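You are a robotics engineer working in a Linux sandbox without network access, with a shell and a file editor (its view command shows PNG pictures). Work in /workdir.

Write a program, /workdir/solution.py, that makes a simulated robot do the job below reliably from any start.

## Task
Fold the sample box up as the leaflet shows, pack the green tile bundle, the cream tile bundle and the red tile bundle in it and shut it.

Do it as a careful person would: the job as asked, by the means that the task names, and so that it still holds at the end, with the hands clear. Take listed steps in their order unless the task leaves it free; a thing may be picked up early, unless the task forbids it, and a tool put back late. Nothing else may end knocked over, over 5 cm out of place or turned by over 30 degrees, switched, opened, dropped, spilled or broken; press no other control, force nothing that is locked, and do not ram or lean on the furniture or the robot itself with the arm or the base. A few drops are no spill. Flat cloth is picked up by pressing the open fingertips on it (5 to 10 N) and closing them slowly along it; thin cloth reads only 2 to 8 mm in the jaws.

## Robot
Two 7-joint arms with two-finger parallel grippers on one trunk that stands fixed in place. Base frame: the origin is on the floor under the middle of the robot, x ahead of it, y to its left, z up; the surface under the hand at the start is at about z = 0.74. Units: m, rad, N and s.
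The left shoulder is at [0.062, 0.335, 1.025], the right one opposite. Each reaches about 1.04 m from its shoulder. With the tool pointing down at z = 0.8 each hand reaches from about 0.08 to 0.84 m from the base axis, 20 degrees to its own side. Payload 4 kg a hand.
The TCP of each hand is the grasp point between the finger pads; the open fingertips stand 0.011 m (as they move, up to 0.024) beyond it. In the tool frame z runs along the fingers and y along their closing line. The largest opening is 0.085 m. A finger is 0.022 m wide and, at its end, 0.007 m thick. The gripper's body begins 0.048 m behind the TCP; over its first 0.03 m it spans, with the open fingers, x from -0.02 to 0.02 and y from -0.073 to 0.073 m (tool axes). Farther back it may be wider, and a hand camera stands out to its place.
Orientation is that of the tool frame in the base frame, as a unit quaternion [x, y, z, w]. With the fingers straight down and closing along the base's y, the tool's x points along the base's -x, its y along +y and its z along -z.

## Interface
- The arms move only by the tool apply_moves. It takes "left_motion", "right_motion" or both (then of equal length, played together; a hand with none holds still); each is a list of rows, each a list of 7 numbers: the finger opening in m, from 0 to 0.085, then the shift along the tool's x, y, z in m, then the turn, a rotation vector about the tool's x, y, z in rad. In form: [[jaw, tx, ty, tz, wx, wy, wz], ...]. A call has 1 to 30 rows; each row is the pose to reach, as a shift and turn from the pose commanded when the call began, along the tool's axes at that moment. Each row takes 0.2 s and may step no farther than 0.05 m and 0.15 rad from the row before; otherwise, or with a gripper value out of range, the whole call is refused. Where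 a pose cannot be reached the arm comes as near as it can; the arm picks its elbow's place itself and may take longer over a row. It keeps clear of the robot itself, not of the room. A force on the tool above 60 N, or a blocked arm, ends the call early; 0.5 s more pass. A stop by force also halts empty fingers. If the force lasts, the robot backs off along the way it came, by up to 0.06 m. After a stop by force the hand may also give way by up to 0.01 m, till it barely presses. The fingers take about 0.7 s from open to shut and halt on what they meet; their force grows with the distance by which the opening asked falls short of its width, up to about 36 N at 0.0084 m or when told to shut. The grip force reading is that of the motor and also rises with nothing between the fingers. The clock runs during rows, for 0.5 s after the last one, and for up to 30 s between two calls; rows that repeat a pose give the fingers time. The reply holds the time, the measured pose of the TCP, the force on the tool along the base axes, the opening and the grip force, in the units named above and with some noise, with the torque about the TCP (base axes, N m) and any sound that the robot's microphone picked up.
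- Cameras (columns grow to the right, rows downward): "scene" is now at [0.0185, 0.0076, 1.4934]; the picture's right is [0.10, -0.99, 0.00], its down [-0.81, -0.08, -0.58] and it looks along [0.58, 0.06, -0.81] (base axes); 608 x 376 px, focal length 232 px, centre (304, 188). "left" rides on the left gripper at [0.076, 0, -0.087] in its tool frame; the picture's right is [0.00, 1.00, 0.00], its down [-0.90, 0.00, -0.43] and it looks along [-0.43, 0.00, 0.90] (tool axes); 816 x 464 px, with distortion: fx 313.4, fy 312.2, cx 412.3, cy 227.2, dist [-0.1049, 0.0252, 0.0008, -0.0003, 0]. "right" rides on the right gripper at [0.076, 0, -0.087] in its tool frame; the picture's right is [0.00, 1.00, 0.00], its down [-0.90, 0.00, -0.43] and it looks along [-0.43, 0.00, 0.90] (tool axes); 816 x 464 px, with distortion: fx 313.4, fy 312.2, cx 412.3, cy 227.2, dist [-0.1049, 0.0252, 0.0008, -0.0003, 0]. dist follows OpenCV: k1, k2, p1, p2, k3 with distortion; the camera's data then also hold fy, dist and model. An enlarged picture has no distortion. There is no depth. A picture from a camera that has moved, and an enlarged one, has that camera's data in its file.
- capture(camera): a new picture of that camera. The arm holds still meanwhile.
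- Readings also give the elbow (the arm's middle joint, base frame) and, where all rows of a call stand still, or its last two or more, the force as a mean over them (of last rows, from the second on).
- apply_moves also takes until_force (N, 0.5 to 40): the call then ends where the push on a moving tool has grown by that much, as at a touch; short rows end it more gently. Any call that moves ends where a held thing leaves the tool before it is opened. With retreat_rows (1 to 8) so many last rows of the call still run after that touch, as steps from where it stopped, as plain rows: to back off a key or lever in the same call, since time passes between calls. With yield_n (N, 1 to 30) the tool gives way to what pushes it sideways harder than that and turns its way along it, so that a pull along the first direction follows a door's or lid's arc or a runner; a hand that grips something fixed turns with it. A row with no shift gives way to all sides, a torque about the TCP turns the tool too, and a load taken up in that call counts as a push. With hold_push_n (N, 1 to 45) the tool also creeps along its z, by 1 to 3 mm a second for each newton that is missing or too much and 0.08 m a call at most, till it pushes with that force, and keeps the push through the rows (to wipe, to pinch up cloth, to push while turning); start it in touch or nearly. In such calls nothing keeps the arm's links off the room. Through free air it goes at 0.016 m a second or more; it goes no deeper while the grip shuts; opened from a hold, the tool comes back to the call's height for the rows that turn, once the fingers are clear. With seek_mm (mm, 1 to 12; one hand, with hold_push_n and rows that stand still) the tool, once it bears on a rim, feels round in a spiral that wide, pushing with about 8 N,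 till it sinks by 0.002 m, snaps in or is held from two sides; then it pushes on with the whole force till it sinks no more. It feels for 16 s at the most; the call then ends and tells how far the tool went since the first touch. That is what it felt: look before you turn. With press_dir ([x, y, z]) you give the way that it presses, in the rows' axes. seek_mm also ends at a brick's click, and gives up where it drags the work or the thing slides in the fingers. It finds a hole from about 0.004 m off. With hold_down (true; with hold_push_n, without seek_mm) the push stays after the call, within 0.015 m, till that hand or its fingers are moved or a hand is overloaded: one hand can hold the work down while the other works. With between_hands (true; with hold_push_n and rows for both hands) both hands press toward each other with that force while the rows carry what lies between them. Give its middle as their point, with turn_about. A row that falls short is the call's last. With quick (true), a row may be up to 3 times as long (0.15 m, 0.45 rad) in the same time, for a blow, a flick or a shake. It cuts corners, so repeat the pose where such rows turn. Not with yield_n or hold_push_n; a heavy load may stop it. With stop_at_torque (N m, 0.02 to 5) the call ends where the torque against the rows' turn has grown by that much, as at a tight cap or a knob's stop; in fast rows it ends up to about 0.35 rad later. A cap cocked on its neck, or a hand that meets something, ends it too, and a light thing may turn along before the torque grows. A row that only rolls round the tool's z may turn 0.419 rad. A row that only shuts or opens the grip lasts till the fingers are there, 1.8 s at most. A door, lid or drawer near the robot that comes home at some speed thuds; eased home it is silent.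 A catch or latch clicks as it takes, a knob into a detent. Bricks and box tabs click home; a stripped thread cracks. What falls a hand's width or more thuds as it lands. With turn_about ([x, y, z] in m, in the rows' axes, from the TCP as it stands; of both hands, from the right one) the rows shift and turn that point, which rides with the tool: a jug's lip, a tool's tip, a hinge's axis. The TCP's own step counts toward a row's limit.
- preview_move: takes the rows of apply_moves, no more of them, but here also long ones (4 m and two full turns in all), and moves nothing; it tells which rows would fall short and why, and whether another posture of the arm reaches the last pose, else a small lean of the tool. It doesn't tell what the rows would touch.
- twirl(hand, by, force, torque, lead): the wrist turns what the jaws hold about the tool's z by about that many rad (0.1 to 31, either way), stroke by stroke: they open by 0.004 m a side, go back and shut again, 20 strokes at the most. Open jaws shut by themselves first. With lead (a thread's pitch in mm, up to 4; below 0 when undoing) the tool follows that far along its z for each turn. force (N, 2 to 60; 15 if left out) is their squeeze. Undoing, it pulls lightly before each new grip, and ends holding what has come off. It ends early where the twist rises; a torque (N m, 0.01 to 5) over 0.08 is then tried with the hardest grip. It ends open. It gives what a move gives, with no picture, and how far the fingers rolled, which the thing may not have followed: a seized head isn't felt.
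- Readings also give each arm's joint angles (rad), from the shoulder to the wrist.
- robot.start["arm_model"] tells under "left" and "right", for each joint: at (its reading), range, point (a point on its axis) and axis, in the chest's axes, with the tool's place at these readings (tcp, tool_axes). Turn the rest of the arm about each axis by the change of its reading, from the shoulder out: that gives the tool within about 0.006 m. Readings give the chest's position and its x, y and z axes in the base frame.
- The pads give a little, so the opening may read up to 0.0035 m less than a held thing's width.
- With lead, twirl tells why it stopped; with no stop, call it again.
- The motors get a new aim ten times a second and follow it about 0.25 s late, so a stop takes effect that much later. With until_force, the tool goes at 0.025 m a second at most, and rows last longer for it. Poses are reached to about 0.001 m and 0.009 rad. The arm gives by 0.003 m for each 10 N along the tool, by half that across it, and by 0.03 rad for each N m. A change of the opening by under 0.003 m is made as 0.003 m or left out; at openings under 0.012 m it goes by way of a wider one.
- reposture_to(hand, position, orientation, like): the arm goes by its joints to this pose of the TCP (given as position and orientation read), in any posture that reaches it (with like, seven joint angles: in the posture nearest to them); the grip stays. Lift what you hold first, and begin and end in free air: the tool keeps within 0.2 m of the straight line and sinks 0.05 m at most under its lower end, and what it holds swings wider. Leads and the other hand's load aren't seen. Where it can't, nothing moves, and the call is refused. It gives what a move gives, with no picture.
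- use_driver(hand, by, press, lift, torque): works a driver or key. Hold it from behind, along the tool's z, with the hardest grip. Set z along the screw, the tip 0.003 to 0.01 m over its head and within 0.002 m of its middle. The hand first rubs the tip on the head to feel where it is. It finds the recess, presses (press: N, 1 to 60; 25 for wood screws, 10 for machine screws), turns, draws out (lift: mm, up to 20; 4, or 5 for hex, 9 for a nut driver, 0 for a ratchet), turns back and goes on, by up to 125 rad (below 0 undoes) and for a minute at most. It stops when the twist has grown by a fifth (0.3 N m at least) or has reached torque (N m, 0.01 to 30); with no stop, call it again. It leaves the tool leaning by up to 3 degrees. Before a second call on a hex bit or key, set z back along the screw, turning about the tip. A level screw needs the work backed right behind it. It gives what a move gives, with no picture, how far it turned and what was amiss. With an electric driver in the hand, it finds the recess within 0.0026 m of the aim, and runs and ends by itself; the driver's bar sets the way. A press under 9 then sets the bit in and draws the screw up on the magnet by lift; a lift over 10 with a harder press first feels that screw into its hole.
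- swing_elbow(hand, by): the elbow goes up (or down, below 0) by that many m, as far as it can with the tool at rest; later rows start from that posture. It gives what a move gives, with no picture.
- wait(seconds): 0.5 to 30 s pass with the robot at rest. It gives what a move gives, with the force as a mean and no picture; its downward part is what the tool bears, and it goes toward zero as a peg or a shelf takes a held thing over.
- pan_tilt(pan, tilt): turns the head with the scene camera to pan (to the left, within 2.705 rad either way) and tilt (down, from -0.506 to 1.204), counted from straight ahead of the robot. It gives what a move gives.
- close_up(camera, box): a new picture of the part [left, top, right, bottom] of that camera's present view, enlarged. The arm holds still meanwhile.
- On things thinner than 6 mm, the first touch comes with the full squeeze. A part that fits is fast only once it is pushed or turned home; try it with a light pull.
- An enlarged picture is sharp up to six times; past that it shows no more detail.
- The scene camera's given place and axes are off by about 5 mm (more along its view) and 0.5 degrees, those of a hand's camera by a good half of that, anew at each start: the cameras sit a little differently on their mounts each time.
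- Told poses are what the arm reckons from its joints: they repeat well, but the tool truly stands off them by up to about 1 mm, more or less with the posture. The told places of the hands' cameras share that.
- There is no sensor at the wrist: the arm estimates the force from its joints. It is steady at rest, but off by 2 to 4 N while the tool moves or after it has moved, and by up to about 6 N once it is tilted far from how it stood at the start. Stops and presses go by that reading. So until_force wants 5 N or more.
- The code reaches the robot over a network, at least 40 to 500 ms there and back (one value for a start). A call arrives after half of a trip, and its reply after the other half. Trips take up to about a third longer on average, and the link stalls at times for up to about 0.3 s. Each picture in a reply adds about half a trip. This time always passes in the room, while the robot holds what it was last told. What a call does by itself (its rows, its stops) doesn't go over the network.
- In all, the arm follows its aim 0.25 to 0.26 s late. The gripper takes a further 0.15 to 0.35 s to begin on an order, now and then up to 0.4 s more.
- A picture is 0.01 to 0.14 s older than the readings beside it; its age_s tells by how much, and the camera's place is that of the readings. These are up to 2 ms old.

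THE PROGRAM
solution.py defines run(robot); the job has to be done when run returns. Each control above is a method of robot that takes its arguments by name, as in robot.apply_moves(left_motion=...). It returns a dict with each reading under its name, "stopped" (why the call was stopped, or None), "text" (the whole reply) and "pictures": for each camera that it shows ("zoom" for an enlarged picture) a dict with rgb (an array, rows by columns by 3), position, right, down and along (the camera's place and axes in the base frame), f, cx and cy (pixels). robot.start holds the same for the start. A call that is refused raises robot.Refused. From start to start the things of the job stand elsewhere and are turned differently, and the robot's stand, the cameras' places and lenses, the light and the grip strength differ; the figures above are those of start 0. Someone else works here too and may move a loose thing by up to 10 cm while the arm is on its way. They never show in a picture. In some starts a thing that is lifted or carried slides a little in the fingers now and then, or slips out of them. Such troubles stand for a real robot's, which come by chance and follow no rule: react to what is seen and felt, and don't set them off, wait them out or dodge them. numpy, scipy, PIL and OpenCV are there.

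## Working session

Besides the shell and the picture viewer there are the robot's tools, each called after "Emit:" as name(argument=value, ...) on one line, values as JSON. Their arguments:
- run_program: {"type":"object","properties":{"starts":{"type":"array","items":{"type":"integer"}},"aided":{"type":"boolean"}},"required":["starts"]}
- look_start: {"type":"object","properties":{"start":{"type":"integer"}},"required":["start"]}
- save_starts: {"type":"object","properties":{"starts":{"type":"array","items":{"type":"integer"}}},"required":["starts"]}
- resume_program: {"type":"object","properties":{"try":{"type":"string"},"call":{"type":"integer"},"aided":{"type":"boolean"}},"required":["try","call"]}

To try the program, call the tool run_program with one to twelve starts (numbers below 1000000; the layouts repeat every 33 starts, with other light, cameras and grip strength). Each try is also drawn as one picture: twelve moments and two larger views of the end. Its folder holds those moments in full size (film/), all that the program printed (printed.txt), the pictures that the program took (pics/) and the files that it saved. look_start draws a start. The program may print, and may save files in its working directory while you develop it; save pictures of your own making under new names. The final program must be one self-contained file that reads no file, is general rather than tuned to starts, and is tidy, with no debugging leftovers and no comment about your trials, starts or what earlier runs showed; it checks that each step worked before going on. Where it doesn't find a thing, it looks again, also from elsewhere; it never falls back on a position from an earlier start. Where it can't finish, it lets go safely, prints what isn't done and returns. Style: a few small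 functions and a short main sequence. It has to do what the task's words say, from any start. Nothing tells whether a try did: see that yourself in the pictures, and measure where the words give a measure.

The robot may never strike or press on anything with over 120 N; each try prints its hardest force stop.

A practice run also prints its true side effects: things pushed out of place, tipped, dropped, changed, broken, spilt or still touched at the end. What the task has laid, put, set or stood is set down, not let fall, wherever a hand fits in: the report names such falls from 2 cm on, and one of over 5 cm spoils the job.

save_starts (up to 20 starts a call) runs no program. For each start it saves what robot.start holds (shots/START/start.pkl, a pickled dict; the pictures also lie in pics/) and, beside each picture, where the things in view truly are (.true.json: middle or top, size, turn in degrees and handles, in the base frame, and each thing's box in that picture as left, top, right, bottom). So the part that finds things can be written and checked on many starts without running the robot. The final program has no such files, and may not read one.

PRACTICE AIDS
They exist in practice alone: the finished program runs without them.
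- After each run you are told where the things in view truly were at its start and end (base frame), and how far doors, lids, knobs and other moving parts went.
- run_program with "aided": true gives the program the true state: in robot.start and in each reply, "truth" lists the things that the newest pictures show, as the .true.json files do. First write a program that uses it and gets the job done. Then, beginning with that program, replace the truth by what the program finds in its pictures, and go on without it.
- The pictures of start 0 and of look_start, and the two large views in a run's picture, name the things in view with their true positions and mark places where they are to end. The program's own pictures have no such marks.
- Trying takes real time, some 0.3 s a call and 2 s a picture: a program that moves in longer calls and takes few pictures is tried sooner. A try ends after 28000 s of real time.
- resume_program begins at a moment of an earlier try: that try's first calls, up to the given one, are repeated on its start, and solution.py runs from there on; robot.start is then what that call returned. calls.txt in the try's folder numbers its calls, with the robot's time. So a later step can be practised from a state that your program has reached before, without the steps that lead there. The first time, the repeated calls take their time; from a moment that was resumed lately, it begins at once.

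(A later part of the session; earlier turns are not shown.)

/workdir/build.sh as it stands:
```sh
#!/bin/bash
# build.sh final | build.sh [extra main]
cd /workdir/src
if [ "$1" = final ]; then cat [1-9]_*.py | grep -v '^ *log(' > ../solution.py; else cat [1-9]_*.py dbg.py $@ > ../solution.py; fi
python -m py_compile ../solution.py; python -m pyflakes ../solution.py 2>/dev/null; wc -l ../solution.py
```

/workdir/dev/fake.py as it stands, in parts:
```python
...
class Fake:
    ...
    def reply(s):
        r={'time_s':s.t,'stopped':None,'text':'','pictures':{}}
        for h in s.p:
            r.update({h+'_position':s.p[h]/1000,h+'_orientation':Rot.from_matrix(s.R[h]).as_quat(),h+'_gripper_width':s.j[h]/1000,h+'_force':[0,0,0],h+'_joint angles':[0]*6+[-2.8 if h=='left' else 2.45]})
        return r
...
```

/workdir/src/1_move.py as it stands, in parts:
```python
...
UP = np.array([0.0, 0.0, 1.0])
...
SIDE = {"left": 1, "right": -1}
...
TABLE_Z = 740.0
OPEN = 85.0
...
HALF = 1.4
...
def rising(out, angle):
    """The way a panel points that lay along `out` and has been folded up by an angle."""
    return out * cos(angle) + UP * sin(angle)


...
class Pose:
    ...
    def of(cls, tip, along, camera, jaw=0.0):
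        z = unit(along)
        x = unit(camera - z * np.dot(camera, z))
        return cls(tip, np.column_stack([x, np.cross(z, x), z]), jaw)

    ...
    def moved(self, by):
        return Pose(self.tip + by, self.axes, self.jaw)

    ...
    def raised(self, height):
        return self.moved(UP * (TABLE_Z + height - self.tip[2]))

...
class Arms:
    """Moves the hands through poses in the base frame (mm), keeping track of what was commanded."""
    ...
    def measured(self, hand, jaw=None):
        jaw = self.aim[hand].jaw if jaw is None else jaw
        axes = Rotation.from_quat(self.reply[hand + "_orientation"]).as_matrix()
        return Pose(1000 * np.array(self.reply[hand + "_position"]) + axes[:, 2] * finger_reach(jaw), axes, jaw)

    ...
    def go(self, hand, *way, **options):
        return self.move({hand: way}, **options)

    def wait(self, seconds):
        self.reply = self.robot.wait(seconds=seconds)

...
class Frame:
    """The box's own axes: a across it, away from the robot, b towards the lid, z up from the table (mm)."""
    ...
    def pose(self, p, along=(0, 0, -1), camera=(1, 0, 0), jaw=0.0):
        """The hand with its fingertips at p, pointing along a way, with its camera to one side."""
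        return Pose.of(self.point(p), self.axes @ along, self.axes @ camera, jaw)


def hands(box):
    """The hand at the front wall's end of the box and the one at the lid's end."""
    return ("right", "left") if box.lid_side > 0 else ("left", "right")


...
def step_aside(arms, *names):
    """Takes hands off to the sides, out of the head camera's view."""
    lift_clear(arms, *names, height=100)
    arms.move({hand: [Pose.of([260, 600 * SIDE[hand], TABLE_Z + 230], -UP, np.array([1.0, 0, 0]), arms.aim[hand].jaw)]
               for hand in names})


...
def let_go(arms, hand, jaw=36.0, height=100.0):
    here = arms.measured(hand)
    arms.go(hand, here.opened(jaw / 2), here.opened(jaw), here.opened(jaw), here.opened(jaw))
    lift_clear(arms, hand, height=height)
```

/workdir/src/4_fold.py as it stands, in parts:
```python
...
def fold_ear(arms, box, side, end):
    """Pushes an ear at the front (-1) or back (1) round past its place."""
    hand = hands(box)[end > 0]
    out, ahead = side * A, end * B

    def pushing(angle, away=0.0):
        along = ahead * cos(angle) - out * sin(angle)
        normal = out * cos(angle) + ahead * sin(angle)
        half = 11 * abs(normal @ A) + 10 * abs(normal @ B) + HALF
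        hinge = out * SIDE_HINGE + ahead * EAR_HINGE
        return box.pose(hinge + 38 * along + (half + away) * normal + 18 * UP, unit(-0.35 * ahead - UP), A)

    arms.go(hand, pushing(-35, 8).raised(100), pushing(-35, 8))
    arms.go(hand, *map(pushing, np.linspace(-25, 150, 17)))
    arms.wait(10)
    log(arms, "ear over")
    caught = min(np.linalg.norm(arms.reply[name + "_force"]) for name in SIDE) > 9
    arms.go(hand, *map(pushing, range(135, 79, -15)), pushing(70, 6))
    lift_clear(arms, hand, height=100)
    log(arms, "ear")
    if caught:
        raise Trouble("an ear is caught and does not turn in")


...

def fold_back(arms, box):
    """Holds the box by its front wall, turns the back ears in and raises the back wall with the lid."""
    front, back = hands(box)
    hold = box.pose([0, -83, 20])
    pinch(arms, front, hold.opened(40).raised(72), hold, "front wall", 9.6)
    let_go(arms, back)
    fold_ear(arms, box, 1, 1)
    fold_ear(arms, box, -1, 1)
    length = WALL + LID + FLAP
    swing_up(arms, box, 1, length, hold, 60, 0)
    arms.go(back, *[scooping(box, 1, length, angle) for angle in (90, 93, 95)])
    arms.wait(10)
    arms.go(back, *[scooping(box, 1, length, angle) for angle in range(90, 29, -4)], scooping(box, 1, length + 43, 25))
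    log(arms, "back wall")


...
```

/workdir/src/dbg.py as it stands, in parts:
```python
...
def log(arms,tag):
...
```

```bash
cd /workdir; python - <<'E'
def sub(p,old,new):
    s=open(p).read(); assert s.count(old)==1,(p,old); open(p,'w').write(s.replace(old,new))
sub('src/1_move.py','Pose.of([260, 600 * SIDE[hand], TABLE_Z + 230]','Pose.of([340, 600 * SIDE[hand], TABLE_Z + 140]')
sub('src/4_fold.py','''def fold_back(arms, box):
''','''def start_back_ear(arms, box, side):
    """One finger holds the back wall flat while the other brings an ear in over that wall's edge."""
    back = hands(box)[1]
    out = side * A

    def closing(jaw):
        return box.pose(33 * out + 125 * B + HALF * UP + jaw / 2 * rising(out, 12), rising(out, -78), B, jaw)

    ready = closing(OPEN).moved(12 * UP)
    arms.go(back, *[ready.raised(100)] * 3, ready)
    arms.go(back, closing(OPEN), *map(closing, range(81, 18, -4)), step=4)
    arms.wait(3)
    log(arms, "ear started")
    let_go(arms, back, 70)
    log(arms, "ear left")


def fold_back(arms, box):
''')
sub('src/4_fold.py','''    fold_ear(arms, box, 1, 1)
    fold_ear(arms, box, -1, 1)
''','''    start_back_ear(arms, box, 1)
    start_back_ear(arms, box, -1)
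    fold_ear(arms, box, 1, 1)
    fold_ear(arms, box, -1, 1)
''')
sub('src/4_fold.py','''    log(arms, "ear over")
    caught = min(np.linalg.norm(arms.reply[name + "_force"]) for name in SIDE) > 9
''','''    strain = np.linalg.norm(np.subtract(arms.reply["left_force"], arms.reply["right_force"])[:2])
    log(arms, f"ear over {strain:.0f}")
''')
sub('src/4_fold.py','    if caught:\n','    if strain > 18:\n')
E
cat > src/x1.py <<'E'
def run(robot):
    arms=Arms(robot); box=Frame(421+3.6+4.1-7,-70,np.pi/2)
    arms.aim['right']=arms.measured('right',0)
    global pinch
    real=pinch; pinch=lambda *a:None
    log(arms,'start')
    fold_back(arms,box)
E
./build.sh x1.py; awk '$2>311 && $2<318' runs/052_start57/calls.txt
```

```text
1238 ../solution.py
153 311.2 s apply_moves
154 313.8 s apply_moves
155 315.8 s apply_moves
156 316.9 s apply_moves
```

```bash
cd /workdir && ls && ls src && cat build.sh && cat src/x1.py && wc -l src/*.py && ls runs | tail -20
```

```text
__pycache__
build.sh
dev
exp
pics
runs
shots
solution.py
src
src_backup_047
start0
1_move.py
2_see.py
3_tiles.py
4_fold.py
dbg.py
x1.py
#!/bin/bash
# build.sh final | build.sh [extra main]
cd /workdir/src
if [ "$1" = final ]; then cat [1-9]_*.py | grep -v '^ *log(' > ../solution.py; else cat [1-9]_*.py dbg.py $@ > ../solution.py; fi
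python -m py_compile ../solution.py; python -m pyflakes ../solution.py 2>/dev/null; wc -l ../solution.py
def run(robot):
    arms=Arms(robot); box=Frame(421+3.6+4.1-7,-70,np.pi/2)
    arms.aim['right']=arms.measured('right',0)
    global pinch
    real=pinch; pinch=lambda *a:None
    log(arms,'start')
    fold_back(arms,box)
  289 src/1_move.py
  214 src/2_see.py
  242 src/3_tiles.py
  441 src/4_fold.py
   45 src/dbg.py
    7 src/x1.py
 1238 total
047_start37
047_start38
047_start39
047_start41
047_start48
047_start50
047_start52
048_start20
048_start21
048_start22
048_start23
048_start24
050_start21
050_start23
050_start35
051_start21
052_start21
052_start23
052_start57
052_start68
```

```bash
cd /workdir && cat src/1_move.py src/4_fold.py
```

```text
"""Folds a flat sample box as its leaflet shows, packs three tile bundles in it and shuts it.

Lengths are in mm. Headings and turns are in radians, all other angles in degrees.
"""
import re

import cv2
import numpy as np
from scipy.spatial.transform import Rotation

UP = np.array([0.0, 0.0, 1.0])
TOOL_DOWN = np.diag([1.0, -1.0, -1.0])
SIDE = {"left": 1, "right": -1}
SHOULDER = {h: np.array([62.0, 335.0 * s, 1025.0]) for h, s in SIDE.items()}
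TABLE_Z = 740.0
OPEN = 85.0

# The blank, measured from the middle of its floor to the middle of the card's thickness.
A, B = np.eye(3)[:2]
HALF = 1.4
SIDE_HINGE, EAR_HINGE, END_HINGE, WING_HINGE = 81.5, 83.2, 86.5, 77.0
WALL, LID, WING, FLAP = 51.3, 162.8, 45.0, 43.4
HALF_OUTLINE = [(78, -193), (80, -141), (122, -141), (131, -121), (132.8, -83), (132.8, 83), (131, 121), (122, 141),
                (78.5, 141), (89.5, 146.5), (109.5, 166.5), (122, 191.5), (122, 280), (77, 295), (73, 300.6), (61, 344)]
OUTLINE = np.array([(a, b, 2) for a, b in HALF_OUTLINE] + [(-a, b, 2) for a, b in HALF_OUTLINE[::-1]], float)
LID_REST = 33.0  # The slope to which the back wall springs back after it has been stood up.
TILE, TILE_HEIGHT = 48.0, 18.0

# Colours, as weights on brightness, warmth and redness.
CARD = (0.0, 1.0, 0.5)
TILES = {"green": (-0.03, 0.45, -2.0), "cream": (0.55, -0.15, -0.3), "red": (0.0, -0.7, 1.5)}


class Trouble(Exception):
    """A step that could not be done."""


def unit(v):
    v = np.asarray(v, float)
    return v / np.linalg.norm(v)


def sin(deg):
    return np.sin(np.radians(deg))


def cos(deg):
    return np.cos(np.radians(deg))


def tan(deg):
    return np.tan(np.radians(deg))


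def rising(out, angle):
    """The way a panel points that lay along `out` and has been folded up by an angle."""
    return out * cos(angle) + UP * sin(angle)


def finger_reach(jaw):
    """How far the fingertips stand beyond the TCP at an opening."""
    return np.sqrt(57.5 ** 2 - (jaw / 2 - 5.5) ** 2) - 33.2


# ---------------------------------------------------------------- Moving


class Pose:
    """A hand: the point between its fingertips, its axes and its opening."""

    def __init__(self, tip, axes, jaw):
        self.tip, self.axes, self.jaw = np.asarray(tip, float), axes, float(jaw)

    @classmethod
    def of(cls, tip, along, camera, jaw=0.0):
        z = unit(along)
        x = unit(camera - z * np.dot(camera, z))
        return cls(tip, np.column_stack([x, np.cross(z, x), z]), jaw)

    @property
    def tcp(self):
        return self.tip - self.axes[:, 2] * finger_reach(self.jaw)

    def moved(self, by):
        return Pose(self.tip + by, self.axes, self.jaw)

    def back(self, by):
        return self.moved(-by * self.axes[:, 2])

    def raised(self, height):
        return self.moved(UP * (TABLE_Z + height - self.tip[2]))

    def opened(self, jaw):
        """The same TCP with another opening."""
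        return Pose(self.tcp + self.axes[:, 2] * finger_reach(jaw), self.axes, jaw)


def lean_and_spin(axes, near):
    """Axes as a lean from straight down and a spin about the vertical, taken nearest to a given spin."""
    pivot = np.cross(-UP, axes[:, 2])
    size = np.linalg.norm(pivot)
    lean = pivot * (np.arctan2(size, -axes[2, 2]) / size if size > 1e-9 else 0.0)
    x = Rotation.from_rotvec(-lean).apply(axes[:, 0])
    return np.array([lean[0], lean[1], near + (np.arctan2(x[1], x[0]) - near + np.pi) % (2 * np.pi) - np.pi])


def axes_from(turn):
    return (Rotation.from_rotvec([turn[0], turn[1], 0]) * Rotation.from_rotvec([0, 0, turn[2]])).as_matrix() @ TOOL_DOWN


class Arms:
    """Moves the hands through poses in the base frame (mm), keeping track of what was commanded."""

    def __init__(self, robot):
        self.robot, self.reply = robot, robot.start
        self.aim, self.spin, self.clicks = {}, {}, 0
        for hand in SIDE:
            self.aim[hand] = self.measured(hand, min(OPEN, self.width(hand)))
            reach = self.aim[hand].tip - SHOULDER[hand]
            self.spin[hand] = np.arctan2(reach[1], reach[0]) - SIDE[hand] * self.reply[hand + "_joint angles"][6]

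    def width(self, hand):
        return 1000 * self.reply[hand + "_gripper_width"]

    def measured(self, hand, jaw=None):
        jaw = self.aim[hand].jaw if jaw is None else jaw
        axes = Rotation.from_quat(self.reply[hand + "_orientation"]).as_matrix()
        return Pose(1000 * np.array(self.reply[hand + "_position"]) + axes[:, 2] * finger_reach(jaw), axes, jaw)

    def rows(self, hand, way, step, turn):
        """Cuts a way into short rows; the hand spins the way round that its wrist allows."""
        here, rows = self.aim[hand], []
        start = lean_and_spin(here.axes, self.spin[hand])
        for goal in way:
            end = lean_and_spin(goal.axes, -0.45 * SIDE[hand])
            angle = 1.06 * np.linalg.norm(end - start)
            length = np.linalg.norm(goal.tcp - here.tcp) + 12 * angle
            count = max(1, int(np.ceil(max(length / step, angle / turn) - 1e-6)))
            for k in np.arange(1, count + 1) / count:
                between = start + k * (end - start)
                jaw = here.jaw + k * (goal.jaw - here.jaw)
                rows.append((Pose(here.tip + k * (goal.tip - here.tip), axes_from(between), jaw), between[2]))
            here, start = goal, end
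        return rows

    def send(self, rows, **options):
        for hand, part in rows.items():
            base = self.aim[hand]
            options[hand + "_motion"] = [
                [pose.jaw / 1000, *(base.axes.T @ (pose.tcp - base.tcp) / 1000).tolist(),
                 *Rotation.from_matrix(base.axes.T @ pose.axes).as_rotvec().tolist()] for pose, _ in part]
        self.reply = self.robot.apply_moves(**options)
        for hand, part in rows.items():
            self.aim[hand], self.spin[hand] = part[-1]
        self.clicks += self.reply["text"].count("click")
        stopped = self.reply["stopped"]
        short = [hand for hand in rows if hand + " hand out of reach" in self.reply["text"]]
        if stopped:
            for hand in SIDE:
                self.aim[hand] = self.measured(hand)
        log(self, None if stopped or short else False)
        for hand in short:
            if np.linalg.norm(self.measured(hand).tip - self.aim[hand].tip) > 3:
                self.aim[hand] = self.measured(hand)
                raise Trouble(f"the {hand} hand can't reach its place")
        return stopped

    def move(self, ways, step=45.0, turn=0.145, carrying=False, **options):
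        """Plays the ways of one or both hands together; returns why it stopped early, if it did."""
        rows = {hand: self.rows(hand, way, step, turn) for hand, way in ways.items()}
        count = max(map(len, rows.values()))
        rows = {hand: part + part[-1:] * (count - len(part)) for hand, part in rows.items()}
        first = 0
        while first < count:
            last = min(count, first + 30)
            for hand, part in rows.items():
                swing = [Rotation.from_matrix(self.aim[hand].axes.T @ p.axes).magnitude() for p, _ in part[first:last]]
                last = min([last] + [first + k for k, angle in enumerate(swing) if angle > 2.7])
            aims = dict(self.aim)
            stopped = self.send({hand: part[first:last] for hand, part in rows.items()}, **options)
            if stopped and "left the tool" in stopped and not carrying:
                first += int(re.search(r"row (\d+)", self.reply["text"]).group(1))
                rest = {hand: [pose for pose, _ in part[min(first, count - 1):]] for hand, part in rows.items()}
                return self.move({**{hand: [aim] for hand, aim in aims.items()}, **rest}, step, turn, **options)
            if stopped and not carrying and "until_force" not in options:
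                raise Trouble(f"a hand was stopped: {stopped}")
            if stopped:
                return stopped
            first = last
        return None

    def go(self, hand, *way, **options):
        return self.move({hand: way}, **options)

    def wait(self, seconds):
        self.reply = self.robot.wait(seconds=seconds)

    def look(self, camera):
        return self.robot.capture(camera=camera)["pictures"][camera]


class Frame:
    """The box's own axes: a across it, away from the robot, b towards the lid, z up from the table (mm)."""

    def __init__(self, x, y, heading):
        self.place = np.array([x, y, heading], float)
        b = np.array([np.cos(heading), np.sin(heading), 0.0])
        self.lid_side = 1 if b[1] > 0 else -1
        self.axes = np.column_stack([self.lid_side * np.cross(b, UP), b, UP])
        self.origin = np.array([x, y, TABLE_Z])

    def point(self, p):
        return self.origin + np.asarray(p, float) @ self.axes.T

    def shifted(self, by):
        return Frame(*self.point(by)[:2], self.place[2])

    def local(self, p):
        return (np.asarray(p, float) - self.origin) @ self.axes

    def pose(self, p, along=(0, 0, -1), camera=(1, 0, 0), jaw=0.0):
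        """The hand with its fingertips at p, pointing along a way, with its camera to one side."""
        return Pose.of(self.point(p), self.axes @ along, self.axes @ camera, jaw)


def hands(box):
    """The hand at the front wall's end of the box and the one at the lid's end."""
    return ("right", "left") if box.lid_side > 0 else ("left", "right")


def within_reach(hand, pose):
    return np.linalg.norm(pose.tcp - 310 * pose.axes[:, 2] - SHOULDER[hand]) < 700


def lift_clear(arms, *names, height=110.0):
    arms.move({hand: [arms.aim[hand].raised(max(height, arms.aim[hand].tip[2] - TABLE_Z))] for hand in names})


def step_aside(arms, *names):
    """Takes hands off to the sides, out of the head camera's view."""
    lift_clear(arms, *names, height=100)
    arms.move({hand: [Pose.of([340, 600 * SIDE[hand], TABLE_Z + 140], -UP, np.array([1.0, 0, 0]), arms.aim[hand].jaw)]
               for hand in names})


def press(arms, hand, box, spot, along=-UP, camera=A, depth=12.0):
    """Holds the card down with a fingertip; the arm gives outwards under load, so it aims inwards."""
    touch = box.pose(spot, along, camera)
    arms.go(hand, touch.raised(max(80.0, arms.aim[hand].tip[2] - TABLE_Z)), touch.moved(7 * UP))
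    inwards = unit((SHOULDER[hand] - touch.tip) * [1, 1, 0])
    arms.go(hand, touch, touch.moved(depth * (0.37 * inwards - UP)), step=4)


def release(arms, hand, height=90.0):
    here = arms.measured(hand)
    arms.go(hand, here.moved(2 * UP), here.moved(10 * UP), step=3)
    arms.go(hand, here.raised(height))


def feel(arms, hand, pose, way, reach=14.0):
    """Goes to a pose and on along a way till something holds the finger back; returns how far it got."""
    for beyond in np.arange(1.0, reach, 3.0):
        arms.go(hand, pose.moved(beyond * way), step=5)
        got = np.dot(arms.measured(hand).tip - pose.tip, way)
        if got < beyond - 2.0:
            log(arms, f"felt {got:.1f}")
            return got
    raise Trouble("the card's edge is not where it should be")


def pinch(arms, hand, ready, grip, what, thickness=2 * HALF):
    """Goes from an open pose clear of a panel to a grip on it, and checks what the fingers hold."""
    for _ in range(3):
        arms.go(hand, ready, ready, ready)
        arms.go(hand, grip.opened(ready.jaw), step=30)
        arms.go(hand, *[grip.opened(jaw) for jaw in np.arange(ready.jaw - 16, 6, -16)], grip, grip, grip, grip)
        if arms.width(hand) > thickness + 2:
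            arms.go(hand, grip, grip, grip)
        log(arms, f"pinched {what} {arms.width(hand):.1f}")
        if thickness - 1.8 < arms.width(hand) < thickness + 3:
            return
        arms.go(hand, *[grip.opened(ready.jaw)] * 4)
    raise Trouble(f"the {what} is not between the fingers")


def let_go(arms, hand, jaw=36.0, height=100.0):
    here = arms.measured(hand)
    arms.go(hand, here.opened(jaw / 2), here.opened(jaw), here.opened(jaw), here.opened(jaw))
    lift_clear(arms, hand, height=height)


# ---------------------------------------------------------------- Folding the tray


def ramp(box, out, edge, angle):
    """A slanting finger whose flank carries a panel's edge, and whose tip pushes the panel once that is steep."""
    slant, lean = (0.42, 0.42) if out @ A < 0 else (0.2, 0.62)
    along = unit(-slant * out - lean * B - UP)
    flank = unit(-out - along * np.dot(-out, along))
    tip = edge - 16 * rising(out, max(angle, 90 - np.degrees(np.arctan(slant)))) - 2.5 * rising(out, angle)
    return box.pose(tip - 11 * flank, along, A)


def side_ramp(box, side, angle):
    out = side * A
    return ramp(box, out, out * SIDE_HINGE + 50 * B + HALF * UP + WALL * rising(out, angle), angle)


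def start_far_side(arms, box):
    """Holds the far side down and lifts the rest of the blank, so that the far side stays raised a little.

    It is held near its front end, so that the blank can rock instead of bending the back wall.
    """
    front, back = hands(box)

    def lifting(angle):
        hinge = A * SIDE_HINGE + 50 * B + HALF * UP + 2 * SIDE_HINGE * rising(-A, angle)
        return ramp(box, -A, hinge + WALL * rising(-A, 1.27 * angle), 1.27 * angle)

    press(arms, front, box, (104, -46, 2 * HALF), camera=unit(A - 0.5 * B))
    ready = lifting(0).moved(box.axes @ (-16 * A))
    arms.go(back, ready.raised(100), ready)
    box = box.shifted(A * (feel(arms, back, lifting(0).moved(box.axes @ (-6 * A)), box.axes @ A, 26) - 3.5))
    arms.go(back, *map(lifting, np.arange(2.5, 56, 2.5)))
    log(arms, "up")
    arms.wait(4)
    arms.go(back, *map(lifting, np.arange(52, 7, -4)), lifting(4).moved(box.axes @ (-8 * A)),
            ready.moved(box.axes @ (-6 * A)))
    release(arms, front)
    log(arms, "far side started")
    return box


def fold_side(arms, box, side):
    """Folds a side far over and holds it there a while, since card springs back by about two fifths."""
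    back = hands(box)[1]
    start, over = (0, 158) if side < 0 else (14, 162)
    first = side_ramp(box, side, start)
    ready = first.moved(box.axes @ (20 * side * A))
    if side > 0:
        arms.go(back, ready.raised(110), ready.raised(30))
    arms.go(back, ready)
    if side < 0:
        box = box.shifted(A * (feel(arms, back, first.moved(box.axes @ (-6 * A)), box.axes @ A, 28) - 3.5))
    arms.go(back, side_ramp(box, side, start), step=6)
    arms.go(back, *[side_ramp(box, side, angle) for angle in np.linspace(start + 4, over, 36)])
    log(arms, "over")
    arms.wait(12)
    arms.go(back, *[side_ramp(box, side, angle) for angle in range(150, 69, -10)],
            side_ramp(box, side, 70).moved(box.axes @ (6 * side * A)))
    lift_clear(arms, back)
    log(arms, "side")
    return box


def fold_sides(arms, box):
    """Stands both sides up; returns the box's place as the finger felt it."""
    front = hands(box)[0]
    box = start_far_side(arms, box)
    press(arms, front, box, (0, -50, 2 * HALF), camera=unit(A - 0.5 * B))
    box = fold_side(arms, box, -1)
< truncated lines 362-364 >
...160, 110]))
    return box


def side_grip(box, side, angle=90.0):
    up = rising(side * A, angle)
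    return box.pose(side * SIDE_HINGE * A + 50 * B + 18 * up, unit(-0.25 * B - up), B)


def hold_side(arms, box, side):
    """Takes a side between the fingers, which keeps it upright and holds the box."""
    back = hands(box)[1]
    grip = side_grip(box, side)
    pinch(arms, back, grip.opened(44).raised(100), grip, "side")
    arms.go(back, grip.moved(-2 * UP))


def fold_ear(arms, box, side, end):
    """Pushes an ear at the front (-1) or back (1) round past its place."""
    hand = hands(box)[end > 0]
    out, ahead = side * A, end * B

    def pushing(angle, away=0.0):
        along = ahead * cos(angle) - out * sin(angle)
        normal = out * cos(angle) + ahead * sin(angle)
        half = 11 * abs(normal @ A) + 10 * abs(normal @ B) + HALF
        hinge = out * SIDE_HINGE + ahead * EAR_HINGE
        return box.pose(hinge + 38 * along + (half + away) * normal + 18 * UP, unit(-0.35 * ahead - UP), A)

    arms.go(hand, pushing(-35, 8).raised(100), pushing(-35, 8))
    arms.go(hand, *map(pushing, np.linspace(-25, 150, 17)))
    arms.wait(10)
    strain = np.linalg.norm(np.subtract(arms.reply["left_force"], arms.reply["right_force"])[:2])
    log(arms, f"ear over {strain:.0f}")
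    arms.go(hand, *map(pushing, range(135, 79, -15)), pushing(70, 6))
    lift_clear(arms, hand, height=100)
    log(arms, "ear")
    if strain > 18:
        raise Trouble("an ear is caught and does not turn in")


def fold_front_ears(arms, box):
    """Turns both front ears in; the near side stays held."""
    hold_side(arms, box, 1)
    fold_ear(arms, box, 1, -1)
    let_go(arms, hands(box)[1])
    hold_side(arms, box, -1)
    fold_ear(arms, box, -1, -1)


def scooping(box, end, length, angle, lift=0.0, a=0.0):
    """A flat-lying finger under the free edge of the panels that reach out from one end of the floor."""
    out = end * B
    along, top = -rising(out, 30), rising(out, 120)
    edge = a * A + out * END_HINGE + lift * UP + length * rising(out, angle)
    return box.pose(edge - 17 * rising(out, max(angle, 30)) + 7 * along - 12.5 * top, along, A)


def swing_up(arms, box, end, length, held, height, a):
    """One hand lifts the box till the other gets under an end of it, sets it down, and the other swings that end up."""
    hand, holder = hands(box)[::-1] if end > 0 else hands(box)
    arms.go(holder, held, held.moved(height * UP), step=8)
    log(arms, "lifted")
    under = scooping(box, end, length, 0, 44, a)
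    ready = under.moved(box.axes @ (45 * end * B))
    arms.go(hand, ready.raised(110), ready)
    arms.go(hand, under, step=10)
    lifts = np.linspace(44, -2, 11)
    angles = np.degrees(np.arcsin((44 - lifts) / length))
    arms.move({holder: [held.moved(np.interp(lift, [-2, 44], [-2, height]) * UP) for lift in lifts],
               hand: [scooping(box, end, length, angle, lift, a) for angle, lift in zip(angles, lifts)]})
    log(arms, "lowered")
    arms.go(hand, *[scooping(box, end, length, angle, 0, a * min(1, (86 - angle) / 40))
                    for angle in np.linspace(angles[-1], 86, 24)])
    log(arms, "raised")


def straddling(box, inner, tilt, jaw):
    """The hand leaning back over the front wall, with its inner fingertip at a point (b, z)."""
    across = B * cos(tilt) + UP * sin(tilt)
    return box.pose(np.r_[0, inner] - across * jaw / 2, B * sin(tilt) - UP * cos(tilt), A, jaw)


def roll_over(arms, box):
    """One finger backs the front wall while the other rolls the inner wall over the ears and down."""
    front = hands(box)[0]
    arms.go(front, *[straddling(box, (-89 + 34 * sin(a), 54 + 23 * cos(a)), 58 - a / 6, min(47, 15 + 0.7 * a))
                     for a in range(0, 91, 15)], step=4)
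    log(arms, "top")
    for droop in range(10, 61, 10):
        reach = np.interp(droop, [20, 60], [26, 42])
        inner = (np.array([0, -79.6, 52.5]) + reach * rising(B, -droop) + HALF * rising(B, 90 - droop))[1:]
        tilt = np.interp(droop, [0, 60], [42, 0])
        arms.go(front, straddling(box, inner, tilt, (inner[0] + 87.9) / cos(tilt)), step=4)
    log(arms, "drooped")


def lock_front(arms, box):
    """Rocks the inner wall up against the front wall and presses its tabs into their slots, till they click."""
    front = hands(box)[0]
    for jaw, z, tilt in ((30, 7, 0), (26, 7, 0), (22, 7.5, 1), (18, 8.5, 3), (14, 9.5, 5), (11, 10, 7)):
        arms.go(front, straddling(box, (jaw - 87.9, z), tilt, jaw), step=4)
    for _ in range(6):
        for tilt in (8, 0):
            arms.go(front, *[straddling(box, (-82.9, 9), tilt, 0)] * 4)
        log(arms, f"squeezed {arms.width(front):.1f}")
        if arms.width(front) < 11:
            break
    else:
        raise Trouble("the inner wall does not come up against the front wall")
    let_go(arms, front, 40, 72)
    log(arms, "free")
    press(arms, front, box, (0, -82, WALL + 2 * HALF), depth=13)
    log(arms, "pressed")
    release(arms, front, 72)
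    if not arms.clicks:
        raise Trouble("the front wall's tabs have not clicked into their slots")


def fold_front(arms, box):
    swing_up(arms, box, -1, 106.5, side_grip(box, -1, 82), 64, -45)
    arms.go(hands(box)[1], side_grip(box, -1).moved(-2 * UP), turn=0.06)
    roll_over(arms, box)
    lock_front(arms, box)


def start_back_ear(arms, box, side):
    """One finger holds the back wall flat while the other brings an ear in over that wall's edge."""
    back = hands(box)[1]
    out = side * A

    def closing(jaw):
        return box.pose(33 * out + 125 * B + HALF * UP + jaw / 2 * rising(out, 12), rising(out, -78), B, jaw)

    ready = closing(OPEN).moved(12 * UP)
    arms.go(back, *[ready.raised(100)] * 3, ready)
    arms.go(back, closing(OPEN), *map(closing, range(81, 18, -4)), step=4)
    arms.wait(3)
    log(arms, "ear started")
    let_go(arms, back, 70)
    log(arms, "ear left")


def fold_back(arms, box):
    """Holds the box by its front wall, turns the back ears in and raises the back wall with the lid."""
    front, back = hands(box)
    hold = box.pose([0, -83, 20])
    pinch(arms, front, hold.opened(40).raised(72), hold, "front wall", 9.6)
    let_go(arms, back)
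    start_back_ear(arms, box, 1)
    start_back_ear(arms, box, -1)
    fold_ear(arms, box, 1, 1)
    fold_ear(arms, box, -1, 1)
    length = WALL + LID + FLAP
    swing_up(arms, box, 1, length, hold, 60, 0)
    arms.go(back, *[scooping(box, 1, length, angle) for angle in (90, 93, 95)])
    arms.wait(10)
    arms.go(back, *[scooping(box, 1, length, angle) for angle in range(90, 29, -4)], scooping(box, 1, length + 43, 25))
    log(arms, "back wall")


# ---------------------------------------------------------------- Folding and shutting the lid


def on_lid(slope, distance):
    """The point at a distance from the lid's hinge on its middle line, when back wall and lid rise at one slope."""
    return END_HINGE * B + HALF * UP + (WALL + distance) * rising(B, slope)


def wing_way(side, slope, angle):
    return side * A * cos(angle) + rising(B, slope + 90) * sin(angle)


def twist(arms, hand, what, there, back):
    """Pinches a panel of the lid, turns it through some grips, and eases it back through others."""
    pinch(arms, hand, there[0].opened(OPEN).back(100), there[0], what)
    arms.go(hand, *there)
    arms.wait(3)
    free = back[-1].opened(26)
    arms.go(hand, *back, free, free, free, free, free.back(100))
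    log(arms, what)


def crease_wing(arms, box, side):
    def grip(angle):
        out = wing_way(side, LID_REST, angle)
        return box.pose(on_lid(LID_REST, 127) + side * WING_HINGE * A + 30 * out, -rising(B, LID_REST), side * out)

    twist(arms, hands(box)[1], "wing", [*map(grip, np.linspace(0, 90, 13))], [*map(grip, np.linspace(85, 55, 5))])


def crease_flap(arms, box):
    """Folds the flap and lays the lid down with it. The flap is left springy: it is what keeps the lid shut."""
    def grip(slope, angle):
        out = rising(B, slope + angle)
        return box.pose(on_lid(slope, LID) + 18 * out, -out, A)

    twist(arms, hands(box)[1], "flap", [grip(*step) for step in np.linspace((LID_REST, 0), (0, 100), 15)],
          [grip(0, angle) for angle in np.linspace(95, 60, 5)])


def overfold_wing(arms, box, side):
    """Presses a wing over onto the lid, so that it stands upright by itself afterwards."""
    back = hands(box)[1]
    out = side * A

    def pushing(angle):
        edge = on_lid(0, 95) + out * WING_HINGE + (WING - 2) * rising(out, angle)
        return box.pose(edge - 14 * rising(out, max(angle, 90)) + 11 * out, unit(-0.15 * B - UP), A)

    ready = pushing(40).moved(box.axes @ (12 * out))
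    arms.go(back, ready.raised(100), ready)
    arms.go(back, *map(pushing, np.linspace(44, 160, 28)))
    log(arms, "over")
    arms.wait(12)
    arms.go(back, *map(pushing, range(150, 69, -10)), pushing(70).moved(box.axes @ (6 * out)))
    lift_clear(arms, back)
    log(arms, "wing")


def fold_lid_edges(arms, box):
    front = hands(box)[0]
    crease_wing(arms, box, 1)
    crease_wing(arms, box, -1)
    crease_flap(arms, box)
    let_go(arms, front)
    press(arms, front, box, on_lid(0, 14) + 4 * UP, along=unit(0.55 * B - UP), depth=10)
    overfold_wing(arms, box, 1)
    overfold_wing(arms, box, -1)
    release(arms, front, 110)


def touching(box, spot, normal):
    """The front hand, lying low, with its fingertips on a face."""
    along, top = -rising(-B, 35), rising(-B, 125)
    return box.pose(spot + 6.5 * abs(normal @ top) * normal, along, A)


def front_stop(box):
    return touching(box, 45 * UP - (END_HINGE + HALF) * B, -B)


def flap_push(box, lid, angle):
    normal = rising(B, lid + angle)
    hinge = on_lid(90, 0) + LID * rising(B, 90 + lid)
    spot = hinge + np.interp(angle, [60, 100], [30, 24]) * rising(B, 90 + lid + angle)
    return touching(box, spot + HALF * normal, normal)


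def lid_push(box, lid, wall=90.0, distance=60.0, jaw=72.0):
    """One finger on the lid; as the lid comes down, the other one comes to stand behind the back wall."""
    normal = rising(B, wall + lid - 90)
    spot = on_lid(wall, 0) + distance * rising(B, wall + lid) + HALF * normal
    span = spot - (on_lid(wall, 0) + HALF * B - 12 * UP)
    slope = max(30, np.degrees(np.arctan2(-span[1], span[2])))
    top, jaw = rising(B, slope + 90), min(jaw, np.linalg.norm(span))
    return box.pose(spot + max(0, -6.5 * normal @ top) * normal - jaw / 2 * top, -rising(B, slope), A, jaw)


def raise_lid(arms, box):
    """Lifts the lid by a wing, so that it stays high enough for a finger to get under it."""
    back = hands(box)[1]
    side = 1 if box.origin[0] < 460 else -1

    def grip(slope):
        along, out = rising(B, slope), wing_way(side, slope, 95)
        return box.pose(on_lid(slope, 85) + side * WING_HINGE * A + 22 * out, -along * cos(42) - out * sin(42), out)

    pinch(arms, back, grip(0).opened(36).raised(120), grip(0), "wing")
    arms.go(back, *map(grip, range(4, 81, 4)))
    arms.wait(10)
    free = grip(32).opened(24)
    arms.go(back, *map(grip, range(76, 31, -4)), free, free, free, free, free.moved(90 * UP))
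    log(arms, "lid raised")


def swing_lid_over(arms, box):
    """Pushes the lid up and over till the wings have started down between the sides."""
    back = hands(box)[1]
    ready = scooping(box, 1, 275, 9)
    arms.go(back, ready.raised(260), ready, *[scooping(box, 1, 216, angle) for angle in range(12, 77, 4)])
    log(arms, "lid up")
    arms.go(back, *[lid_push(box, 0, *step) for step in np.linspace((79, 140, 0), (90, 60, 72), 9)],
            *[lid_push(box, lid) for lid in range(3, 58, 3)])
    log(arms, "lid over")


def tuck_flap(arms, box):
    """Bends the flap back with one hand while the other lowers the lid, till the flap is behind the front wall."""
    front, back = hands(box)
    arms.go(front, front_stop(box).back(15), flap_push(box, 64, 40).back(30))
    arms.go(back, *[lid_push(box, lid) for lid in (60, 63, 66)])
    arms.go(front, *[flap_push(box, 64, angle) for angle in np.linspace(45, 116, 16)])
    log(arms, "flap bent")
    arms.move({back: [lid_push(box, lid) for lid in (69, 72, 75, 77, 79, 81, 82)],
               front: [flap_push(box, lid, 116) for lid in (67, 70, 72, 74, 75, 76, 77)]})
    log(arms, "flap in")
    arms.go(front, *[flap_push(box, 77, angle) for angle in (108, 100, 92)], flap_push(box, 76, 80).back(15),
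            front_stop(box).back(15), front_stop(box))


def press_lid_home(arms, box):
    """Presses the lid level; if something holds it up, eases it back and returns False."""
    back = hands(box)[1]
    for lids in ((83, 85), (87, 89, 91, 93)):
        arms.go(back, *[lid_push(box, lid) for lid in lids])
        log(arms, f"lid {lids[-1]} short {arms.measured(back).tip[2] - arms.aim[back].tip[2]:.1f}")
        if arms.measured(back).tip[2] - arms.aim[back].tip[2] > 4.5:
            arms.go(back, *[lid_push(box, lid) for lid in range(lids[-1], 56, -3)])
            return False
    arms.wait(10)
    return True


def shut_lid(arms, box):
    front, back = hands(box)
    arms.go(front, front_stop(box).back(20).raised(110), front_stop(box).back(20))
    arms.go(front, front_stop(box), step=8)
    raise_lid(arms, box)
    swing_lid_over(arms, box)
    for _ in range(3):
        tuck_flap(arms, box)
        if press_lid_home(arms, box):
            break
    else:
        raise Trouble("the lid does not go down")
    arms.go(back, arms.aim[back].moved(box.axes @ (4 * B + 20 * UP)), step=4)
    arms.go(front, front_stop(box).back(60))
    step_aside(arms, *SIDE)
    log(arms, f"shut, slope {lid_slope(arms.look('scene'), box)}")
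    if lid_slope(arms.look("scene"), box) > 10:
        raise Trouble("the lid has not stayed shut")


# ---------------------------------------------------------------- The job


def give_up(arms):
    """Sets down or lets go of whatever the hands hold and lifts them clear."""
    for hand in SIDE:
        try:
            if arms.aim[hand].jaw < TILE - 5 < arms.width(hand):
                set_down(arms, hand, arms.aim[hand].raised(7))
            else:
                let_go(arms, hand, max(30.0, arms.aim[hand].jaw), 280)
        except (Trouble, arms.robot.Refused) as trouble:
            print(f"The {hand} hand could not be taken clear: {trouble}")


def run(robot):
    arms = Arms(robot)
    left_to_do = ["folding the box", "packing the tile bundles", "shutting the lid"]
    try:
        table = Table(arms)
        box = fold_sides(arms, lay_out_blank(arms, table))
        fold_front_ears(arms, box)
        fold_front(arms, box)
        fold_back(arms, box)
        fold_lid_edges(arms, box)
        left_to_do.pop(0)
        pack_tiles(arms, table, box)
        left_to_do.pop(0)
        shut_lid(arms, box)
        print("The box is folded, packed and shut.")
    except (Trouble, robot.Refused) as trouble:
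        give_up(arms)
        print(f"Stopped because {trouble}. Not done: {', '.join(left_to_do)}.")
```

```bash
cd /workdir && cat src/2_see.py
```

```text
# ---------------------------------------------------------------- Seeing


def project(picture, points):
    """Pixels of points given in mm, and whether the picture shows them."""
    q = (points / 1000 - picture["position"]) @ np.array([picture["right"], picture["down"], picture["along"]]).T
    depth = np.maximum(q[..., 2], 1e-3)
    x, y = q[..., 0] / depth, q[..., 1] / depth
    r = np.minimum(x * x + y * y, 4.0)
    if picture.get("dist") is not None:
        k1, k2, p1, p2, k3 = picture["dist"]
        gain = 1 + k1 * r + k2 * r ** 2 + k3 * r ** 3
        x, y = x * gain + 2 * p1 * x * y + p2 * (r + 2 * x * x), y * gain + p1 * (r + 2 * y * y) + 2 * p2 * x * y
    u, v = picture["f"] * x + picture["cx"] - 0.5, picture.get("fy", picture["f"]) * y + picture["cy"] - 0.5
    height, width = picture["rgb"].shape[:2]
    return u, v, (r < 4) & (u > 1) & (u < width - 2) & (v > 1) & (v < height - 2)


def colours(picture, points):
    """Brightness, warmth and redness (as logarithms) at a grid of points; NaN where they are not seen."""
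    u, v, seen = project(picture, points)
    rgb = cv2.remap(picture["rgb"].astype(np.float32), u.astype(np.float32), v.astype(np.float32), cv2.INTER_LINEAR)
    red, green, blue = np.moveaxis(np.log(rgb + 12), -1, 0)
    return np.where(seen[..., None], np.stack([green, (red + green) / 2 - blue, red - green], -1), np.nan)


def grid(xs, ys, z=0.0):
    return np.stack([*np.meshgrid(xs, ys, indexing="ij"), np.full((len(xs), len(ys)), TABLE_Z + z)], -1)


def contrast(picture, points, normals, weights, depth):
    """How much more of a colour there is just inside points of an outline than just outside."""
    steps = np.array([-1, -0.66, -0.33, 0.33, 0.66, 1])[:, None, None] * depth
    values = colours(picture, points + steps * normals) @ weights
    return values[:3].mean(0) - values[3:].mean(0)


def best_place(score, place, steps):
    """Climbs from a place (x, y, heading) to where a score is highest."""
    place, steps = np.array(place, float), np.array(steps, float)
    moves = np.vstack([np.zeros(3), np.eye(3), -np.eye(3)])
    for _ in range(80):
        best = np.argmax([score(place + move * steps) for move in moves])
        place += moves[best] * steps
        steps /= 2 if best == 0 else 1
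        if steps[0] < 0.2:
            break
    return place


def rim(corners, spacing):
    """Points along a polygon that runs anticlockwise, with their outward normals."""
    points, normals = [], []
    for start, end in zip(corners, np.roll(corners, -1, 0)):
        count = int(np.linalg.norm(end - start) / spacing)
        points += [start + (end - start) * k / (count + 1) for k in range(1, count + 1)]
        normals += [np.cross(unit(end - start), UP)] * count
    return np.array(points), np.array(normals)


def spot_blank(picture):
    """Where the flat blank's shape best matches the card's colour."""
    xs, ys = np.arange(-100, 1300, 6.0), np.arange(-760, 760, 6.0)
    warmth = colours(picture, grid(xs, ys)) @ CARD
    table = np.nanpercentile(warmth[np.ix_((xs > 450) & (xs < 800), abs(ys) < 550)], 35)
    card = np.nan_to_num(np.clip(warmth - table, 0, 0.3)).astype(np.float32)
    found = []
    for heading in np.radians(np.arange(1.5, 360, 3)):
        shape = np.zeros((129, 129), np.float32)
        cv2.fillPoly(shape, [np.round(Frame(0, 0, heading).point(OUTLINE)[:, 1::-1] / 6 + 64).astype(np.int32)], 1)
        border = cv2.dilate(shape, np.ones((9, 9))) - shape
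        match = cv2.matchTemplate(card, shape / shape.sum() - border / border.sum(), cv2.TM_CCORR)
        _, score, _, (j, i) = cv2.minMaxLoc(match)
        found.append((score, xs[i + 64], ys[j + 64], (heading + np.pi) % (2 * np.pi) - np.pi))
    return Frame(*max(found)[1:])


def fit_blank(pictures, guess):
    """Fits the blank's outline to pictures; returns its place and the share of the outline that shows an edge."""
    points, normals = rim(OUTLINE, 6)

    def edges(place, depth):
        box = Frame(*place)
        found = [contrast(picture, box.point(points), normals @ box.axes.T, CARD, depth) for picture in pictures]
        return np.clip(np.concatenate(found), -0.05, 0.3)

    place = guess.place
    for depth in (30, 12, 5):
        place = best_place(lambda p: np.nansum(edges(p, depth)), place, (depth / 3, depth / 3, depth / 600))
    seen = edges(place, 6)
    return Frame(*place), np.sum(seen > 0.08) / max(40, np.sum(np.isfinite(seen)))


def table_edge(pictures):
    """The x at which the bright table top ends towards the robot, or None."""
    xs = np.arange(250, 620, 1.0)
    light = np.hstack([colours(picture, grid(xs, np.arange(-480, 480, 8.0)))[..., 0] for picture in pictures])
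    drop = light[8:] - light[:-8]
    known = np.isfinite(drop).sum(1)
    share = np.sum(drop > 0.15, 1) / np.maximum(known, 20)
    rows = np.flatnonzero(share > 0.5)
    return xs[rows[-1]] + 1 if len(rows) else None


class TableMap:
    """The table top as a picture shows it, in colours counted from those of the bare wood."""

    def __init__(self, picture, edge):
        self.picture = picture
        self.xs, self.ys = np.arange(edge - 60, 1020, 4.0), np.arange(-680, 680, 4.0)
        tones = colours(picture, grid(self.xs, self.ys, TILE_HEIGHT))
        self.tones = np.nan_to_num(tones - np.nanmedian(tones[20:100, 40:-40], (0, 1)), nan=-2)
        light, warmth, redness = np.moveaxis(cv2.blur(self.tones, (3, 3)), -1, 0)
        self.level = ((-0.3 < light) & (light < 0.17) & (warmth > -0.13) & (abs(redness - 0.05) < 0.15)).astype(float)

    def is_flat(self, spot):
        """Whether there is nothing but wood or flat card round a spot."""
        return self.level[np.ix_(abs(self.xs - spot[0]) < 55, abs(self.ys - spot[1]) < 55)].mean() > 0.97

    def spot_tile(self, colour):
        """The place of the patch of a tile's colour that stands out most from the wood or card round it, or None."""
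        ring = np.zeros((33, 33))
        cv2.circle(ring, (16, 16), 13, 1, 4)
        ring /= ring.sum()
        share = cv2.filter2D(self.level, -1, ring, borderType=cv2.BORDER_CONSTANT)
        value = np.clip(self.tones @ TILES[colour], -0.3, 0.5)
        around = cv2.filter2D(value * self.level, -1, ring) / np.maximum(share, 0.1)
        around += 3 * cv2.filter2D(np.maximum(value, 0) * (1 - self.level) * (self.tones[..., 0] > 0), -1, ring)
        score = (cv2.blur(value, (11, 11)) - around) * np.clip((share - 0.45) / 0.3, 0, 1)
        found = []
        while len(found) < 5 and score.max() > 0.07:
            i, j = np.unravel_index(np.argmax(score), score.shape)
            place, clearness = fit_tile(self.picture, colour, (self.xs[i], self.ys[j]), 24)
            found.append((score[i, j] + 2 * clearness, *place))
            score[max(0, i - 12):i + 13, max(0, j - 12):j + 13] = 0
        return np.array(max(found)[1:]) if found and max(found)[0] > 0.32 else None


def fit_tile(picture, colour, guess, span=40):
    """Fits a tile's outline near a guess; returns its place (x, y, turn) and the contrast of its two weakest sides."""
    points, normals = rim(np.array([(1, -1, 0), (1, 1, 0), (-1, 1, 0), (-1, -1, 0)]) * TILE / 2, 3)
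    beside_label = abs(points).min(1, initial=99, where=[True, True, False]) > 11
    points, normals = points[beside_label], normals[beside_label]

    def sides(place, depth):
        turn = Rotation.from_rotvec(place[2] * UP)
        outline, out = turn.apply(points) + [*place[:2], TABLE_Z], turn.apply(normals)
        flank_seen = np.sum(out * (1000 * np.array(picture["position"]) - outline), 1) > 0
        outline[:, 2] += TILE_HEIGHT * ~(flank_seen & (colour != "cream"))
        edges = np.nan_to_num(contrast(picture, outline, out, TILES[colour], depth))
        return np.clip(edges, -0.05, 0.4).reshape(4, -1).mean(1)

    offsets, turns = np.arange(-span, span + 1, 8), np.radians(range(0, 90, 18))
    place = max(([guess[0] + x, guess[1] + y, turn] for x in offsets for y in offsets for turn in turns),
                key=lambda p: sides(p, 12).sum())
    for depth in (8, 3):
        place = best_place(lambda p: sides(p, depth).sum(), place, (2, 2, 0.08))
    return place, np.sort(sides(place, 6))[:2].mean()


def lid_slope(picture, box):
    """How much farther the lid's far edge seems to lie at the front than at its hinge; a shut lid shows none."""
    across = np.arange(40.0, 220.0)
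    points = box.point([[(a, b, WALL + 2 * HALF) for a in across] for b in (-60, -50, -40, 40, 50, 60)])
    warmth = (colours(picture, points) @ CARD).reshape(2, 3, -1).mean(1)
    card = warmth > np.nanmedian(warmth[1, -60:]) + 0.12
    front, rear = [across[row].max(initial=0) for row in card]
    return front - rear if rear else np.inf


class Table:
    """What has been seen of the table: its front edge, its free room and the tiles' places."""

    def __init__(self, arms):
        self.arms, self.edge, self.map, self.tiles = arms, None, None, {}
        arms.robot.pan_tilt(pan=0.0, tilt=0.92)

    def nearest_other(self, colour, spot):
        return min(np.linalg.norm(place[:2] - spot[:2]) for name, place in self.tiles.items() if name != colour)

    def views(self):
        """Pictures of the table: from the head and, as long as more are wanted, from above with each hand."""
        step_aside(self.arms, *SIDE)
        yield self.arms.look("scene")
        for hand, side in SIDE.items():
            for x, y, slant in ((540, 380, 0), (660, 380, 0.5), (660, 120, 0.5), (540, 120, 0)):
                self.arms.go(hand, Pose.of([x, side * y, TABLE_Z + 250], [slant, 0, -1], A, OPEN))
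                yield self.arms.look(hand)
            step_aside(self.arms, hand)

    def survey(self, colours_wanted, blank_wanted=False):
        """Looks till the things wanted are found; returns the blank's place if that is among them."""
        missing, box, self.map = list(colours_wanted), None, None
        for picture in self.views():
            self.edge = self.edge or table_edge([picture])
            if self.edge is None:
                continue
            seen = TableMap(picture, self.edge)
            self.map = self.map or seen
            for colour in list(missing):
                place = seen.spot_tile(colour)
                if place is not None:
                    missing.remove(colour)
                    if colour not in self.tiles or np.linalg.norm(place[:2] - self.tiles[colour][:2]) > 30:
                        self.tiles[colour] = place
            if blank_wanted and box is None:
                fitted, share = fit_blank([picture], spot_blank(picture))
                box = fitted if share > 0.6 else None
            log(self.arms, f"survey edge {self.edge} {box and box.place} {self.tiles}")
            if not missing and (box or not blank_wanted):
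                return box
        raise Trouble("can't find the " + (f"{missing[0]} tile bundle" if missing else "flat box"))
```

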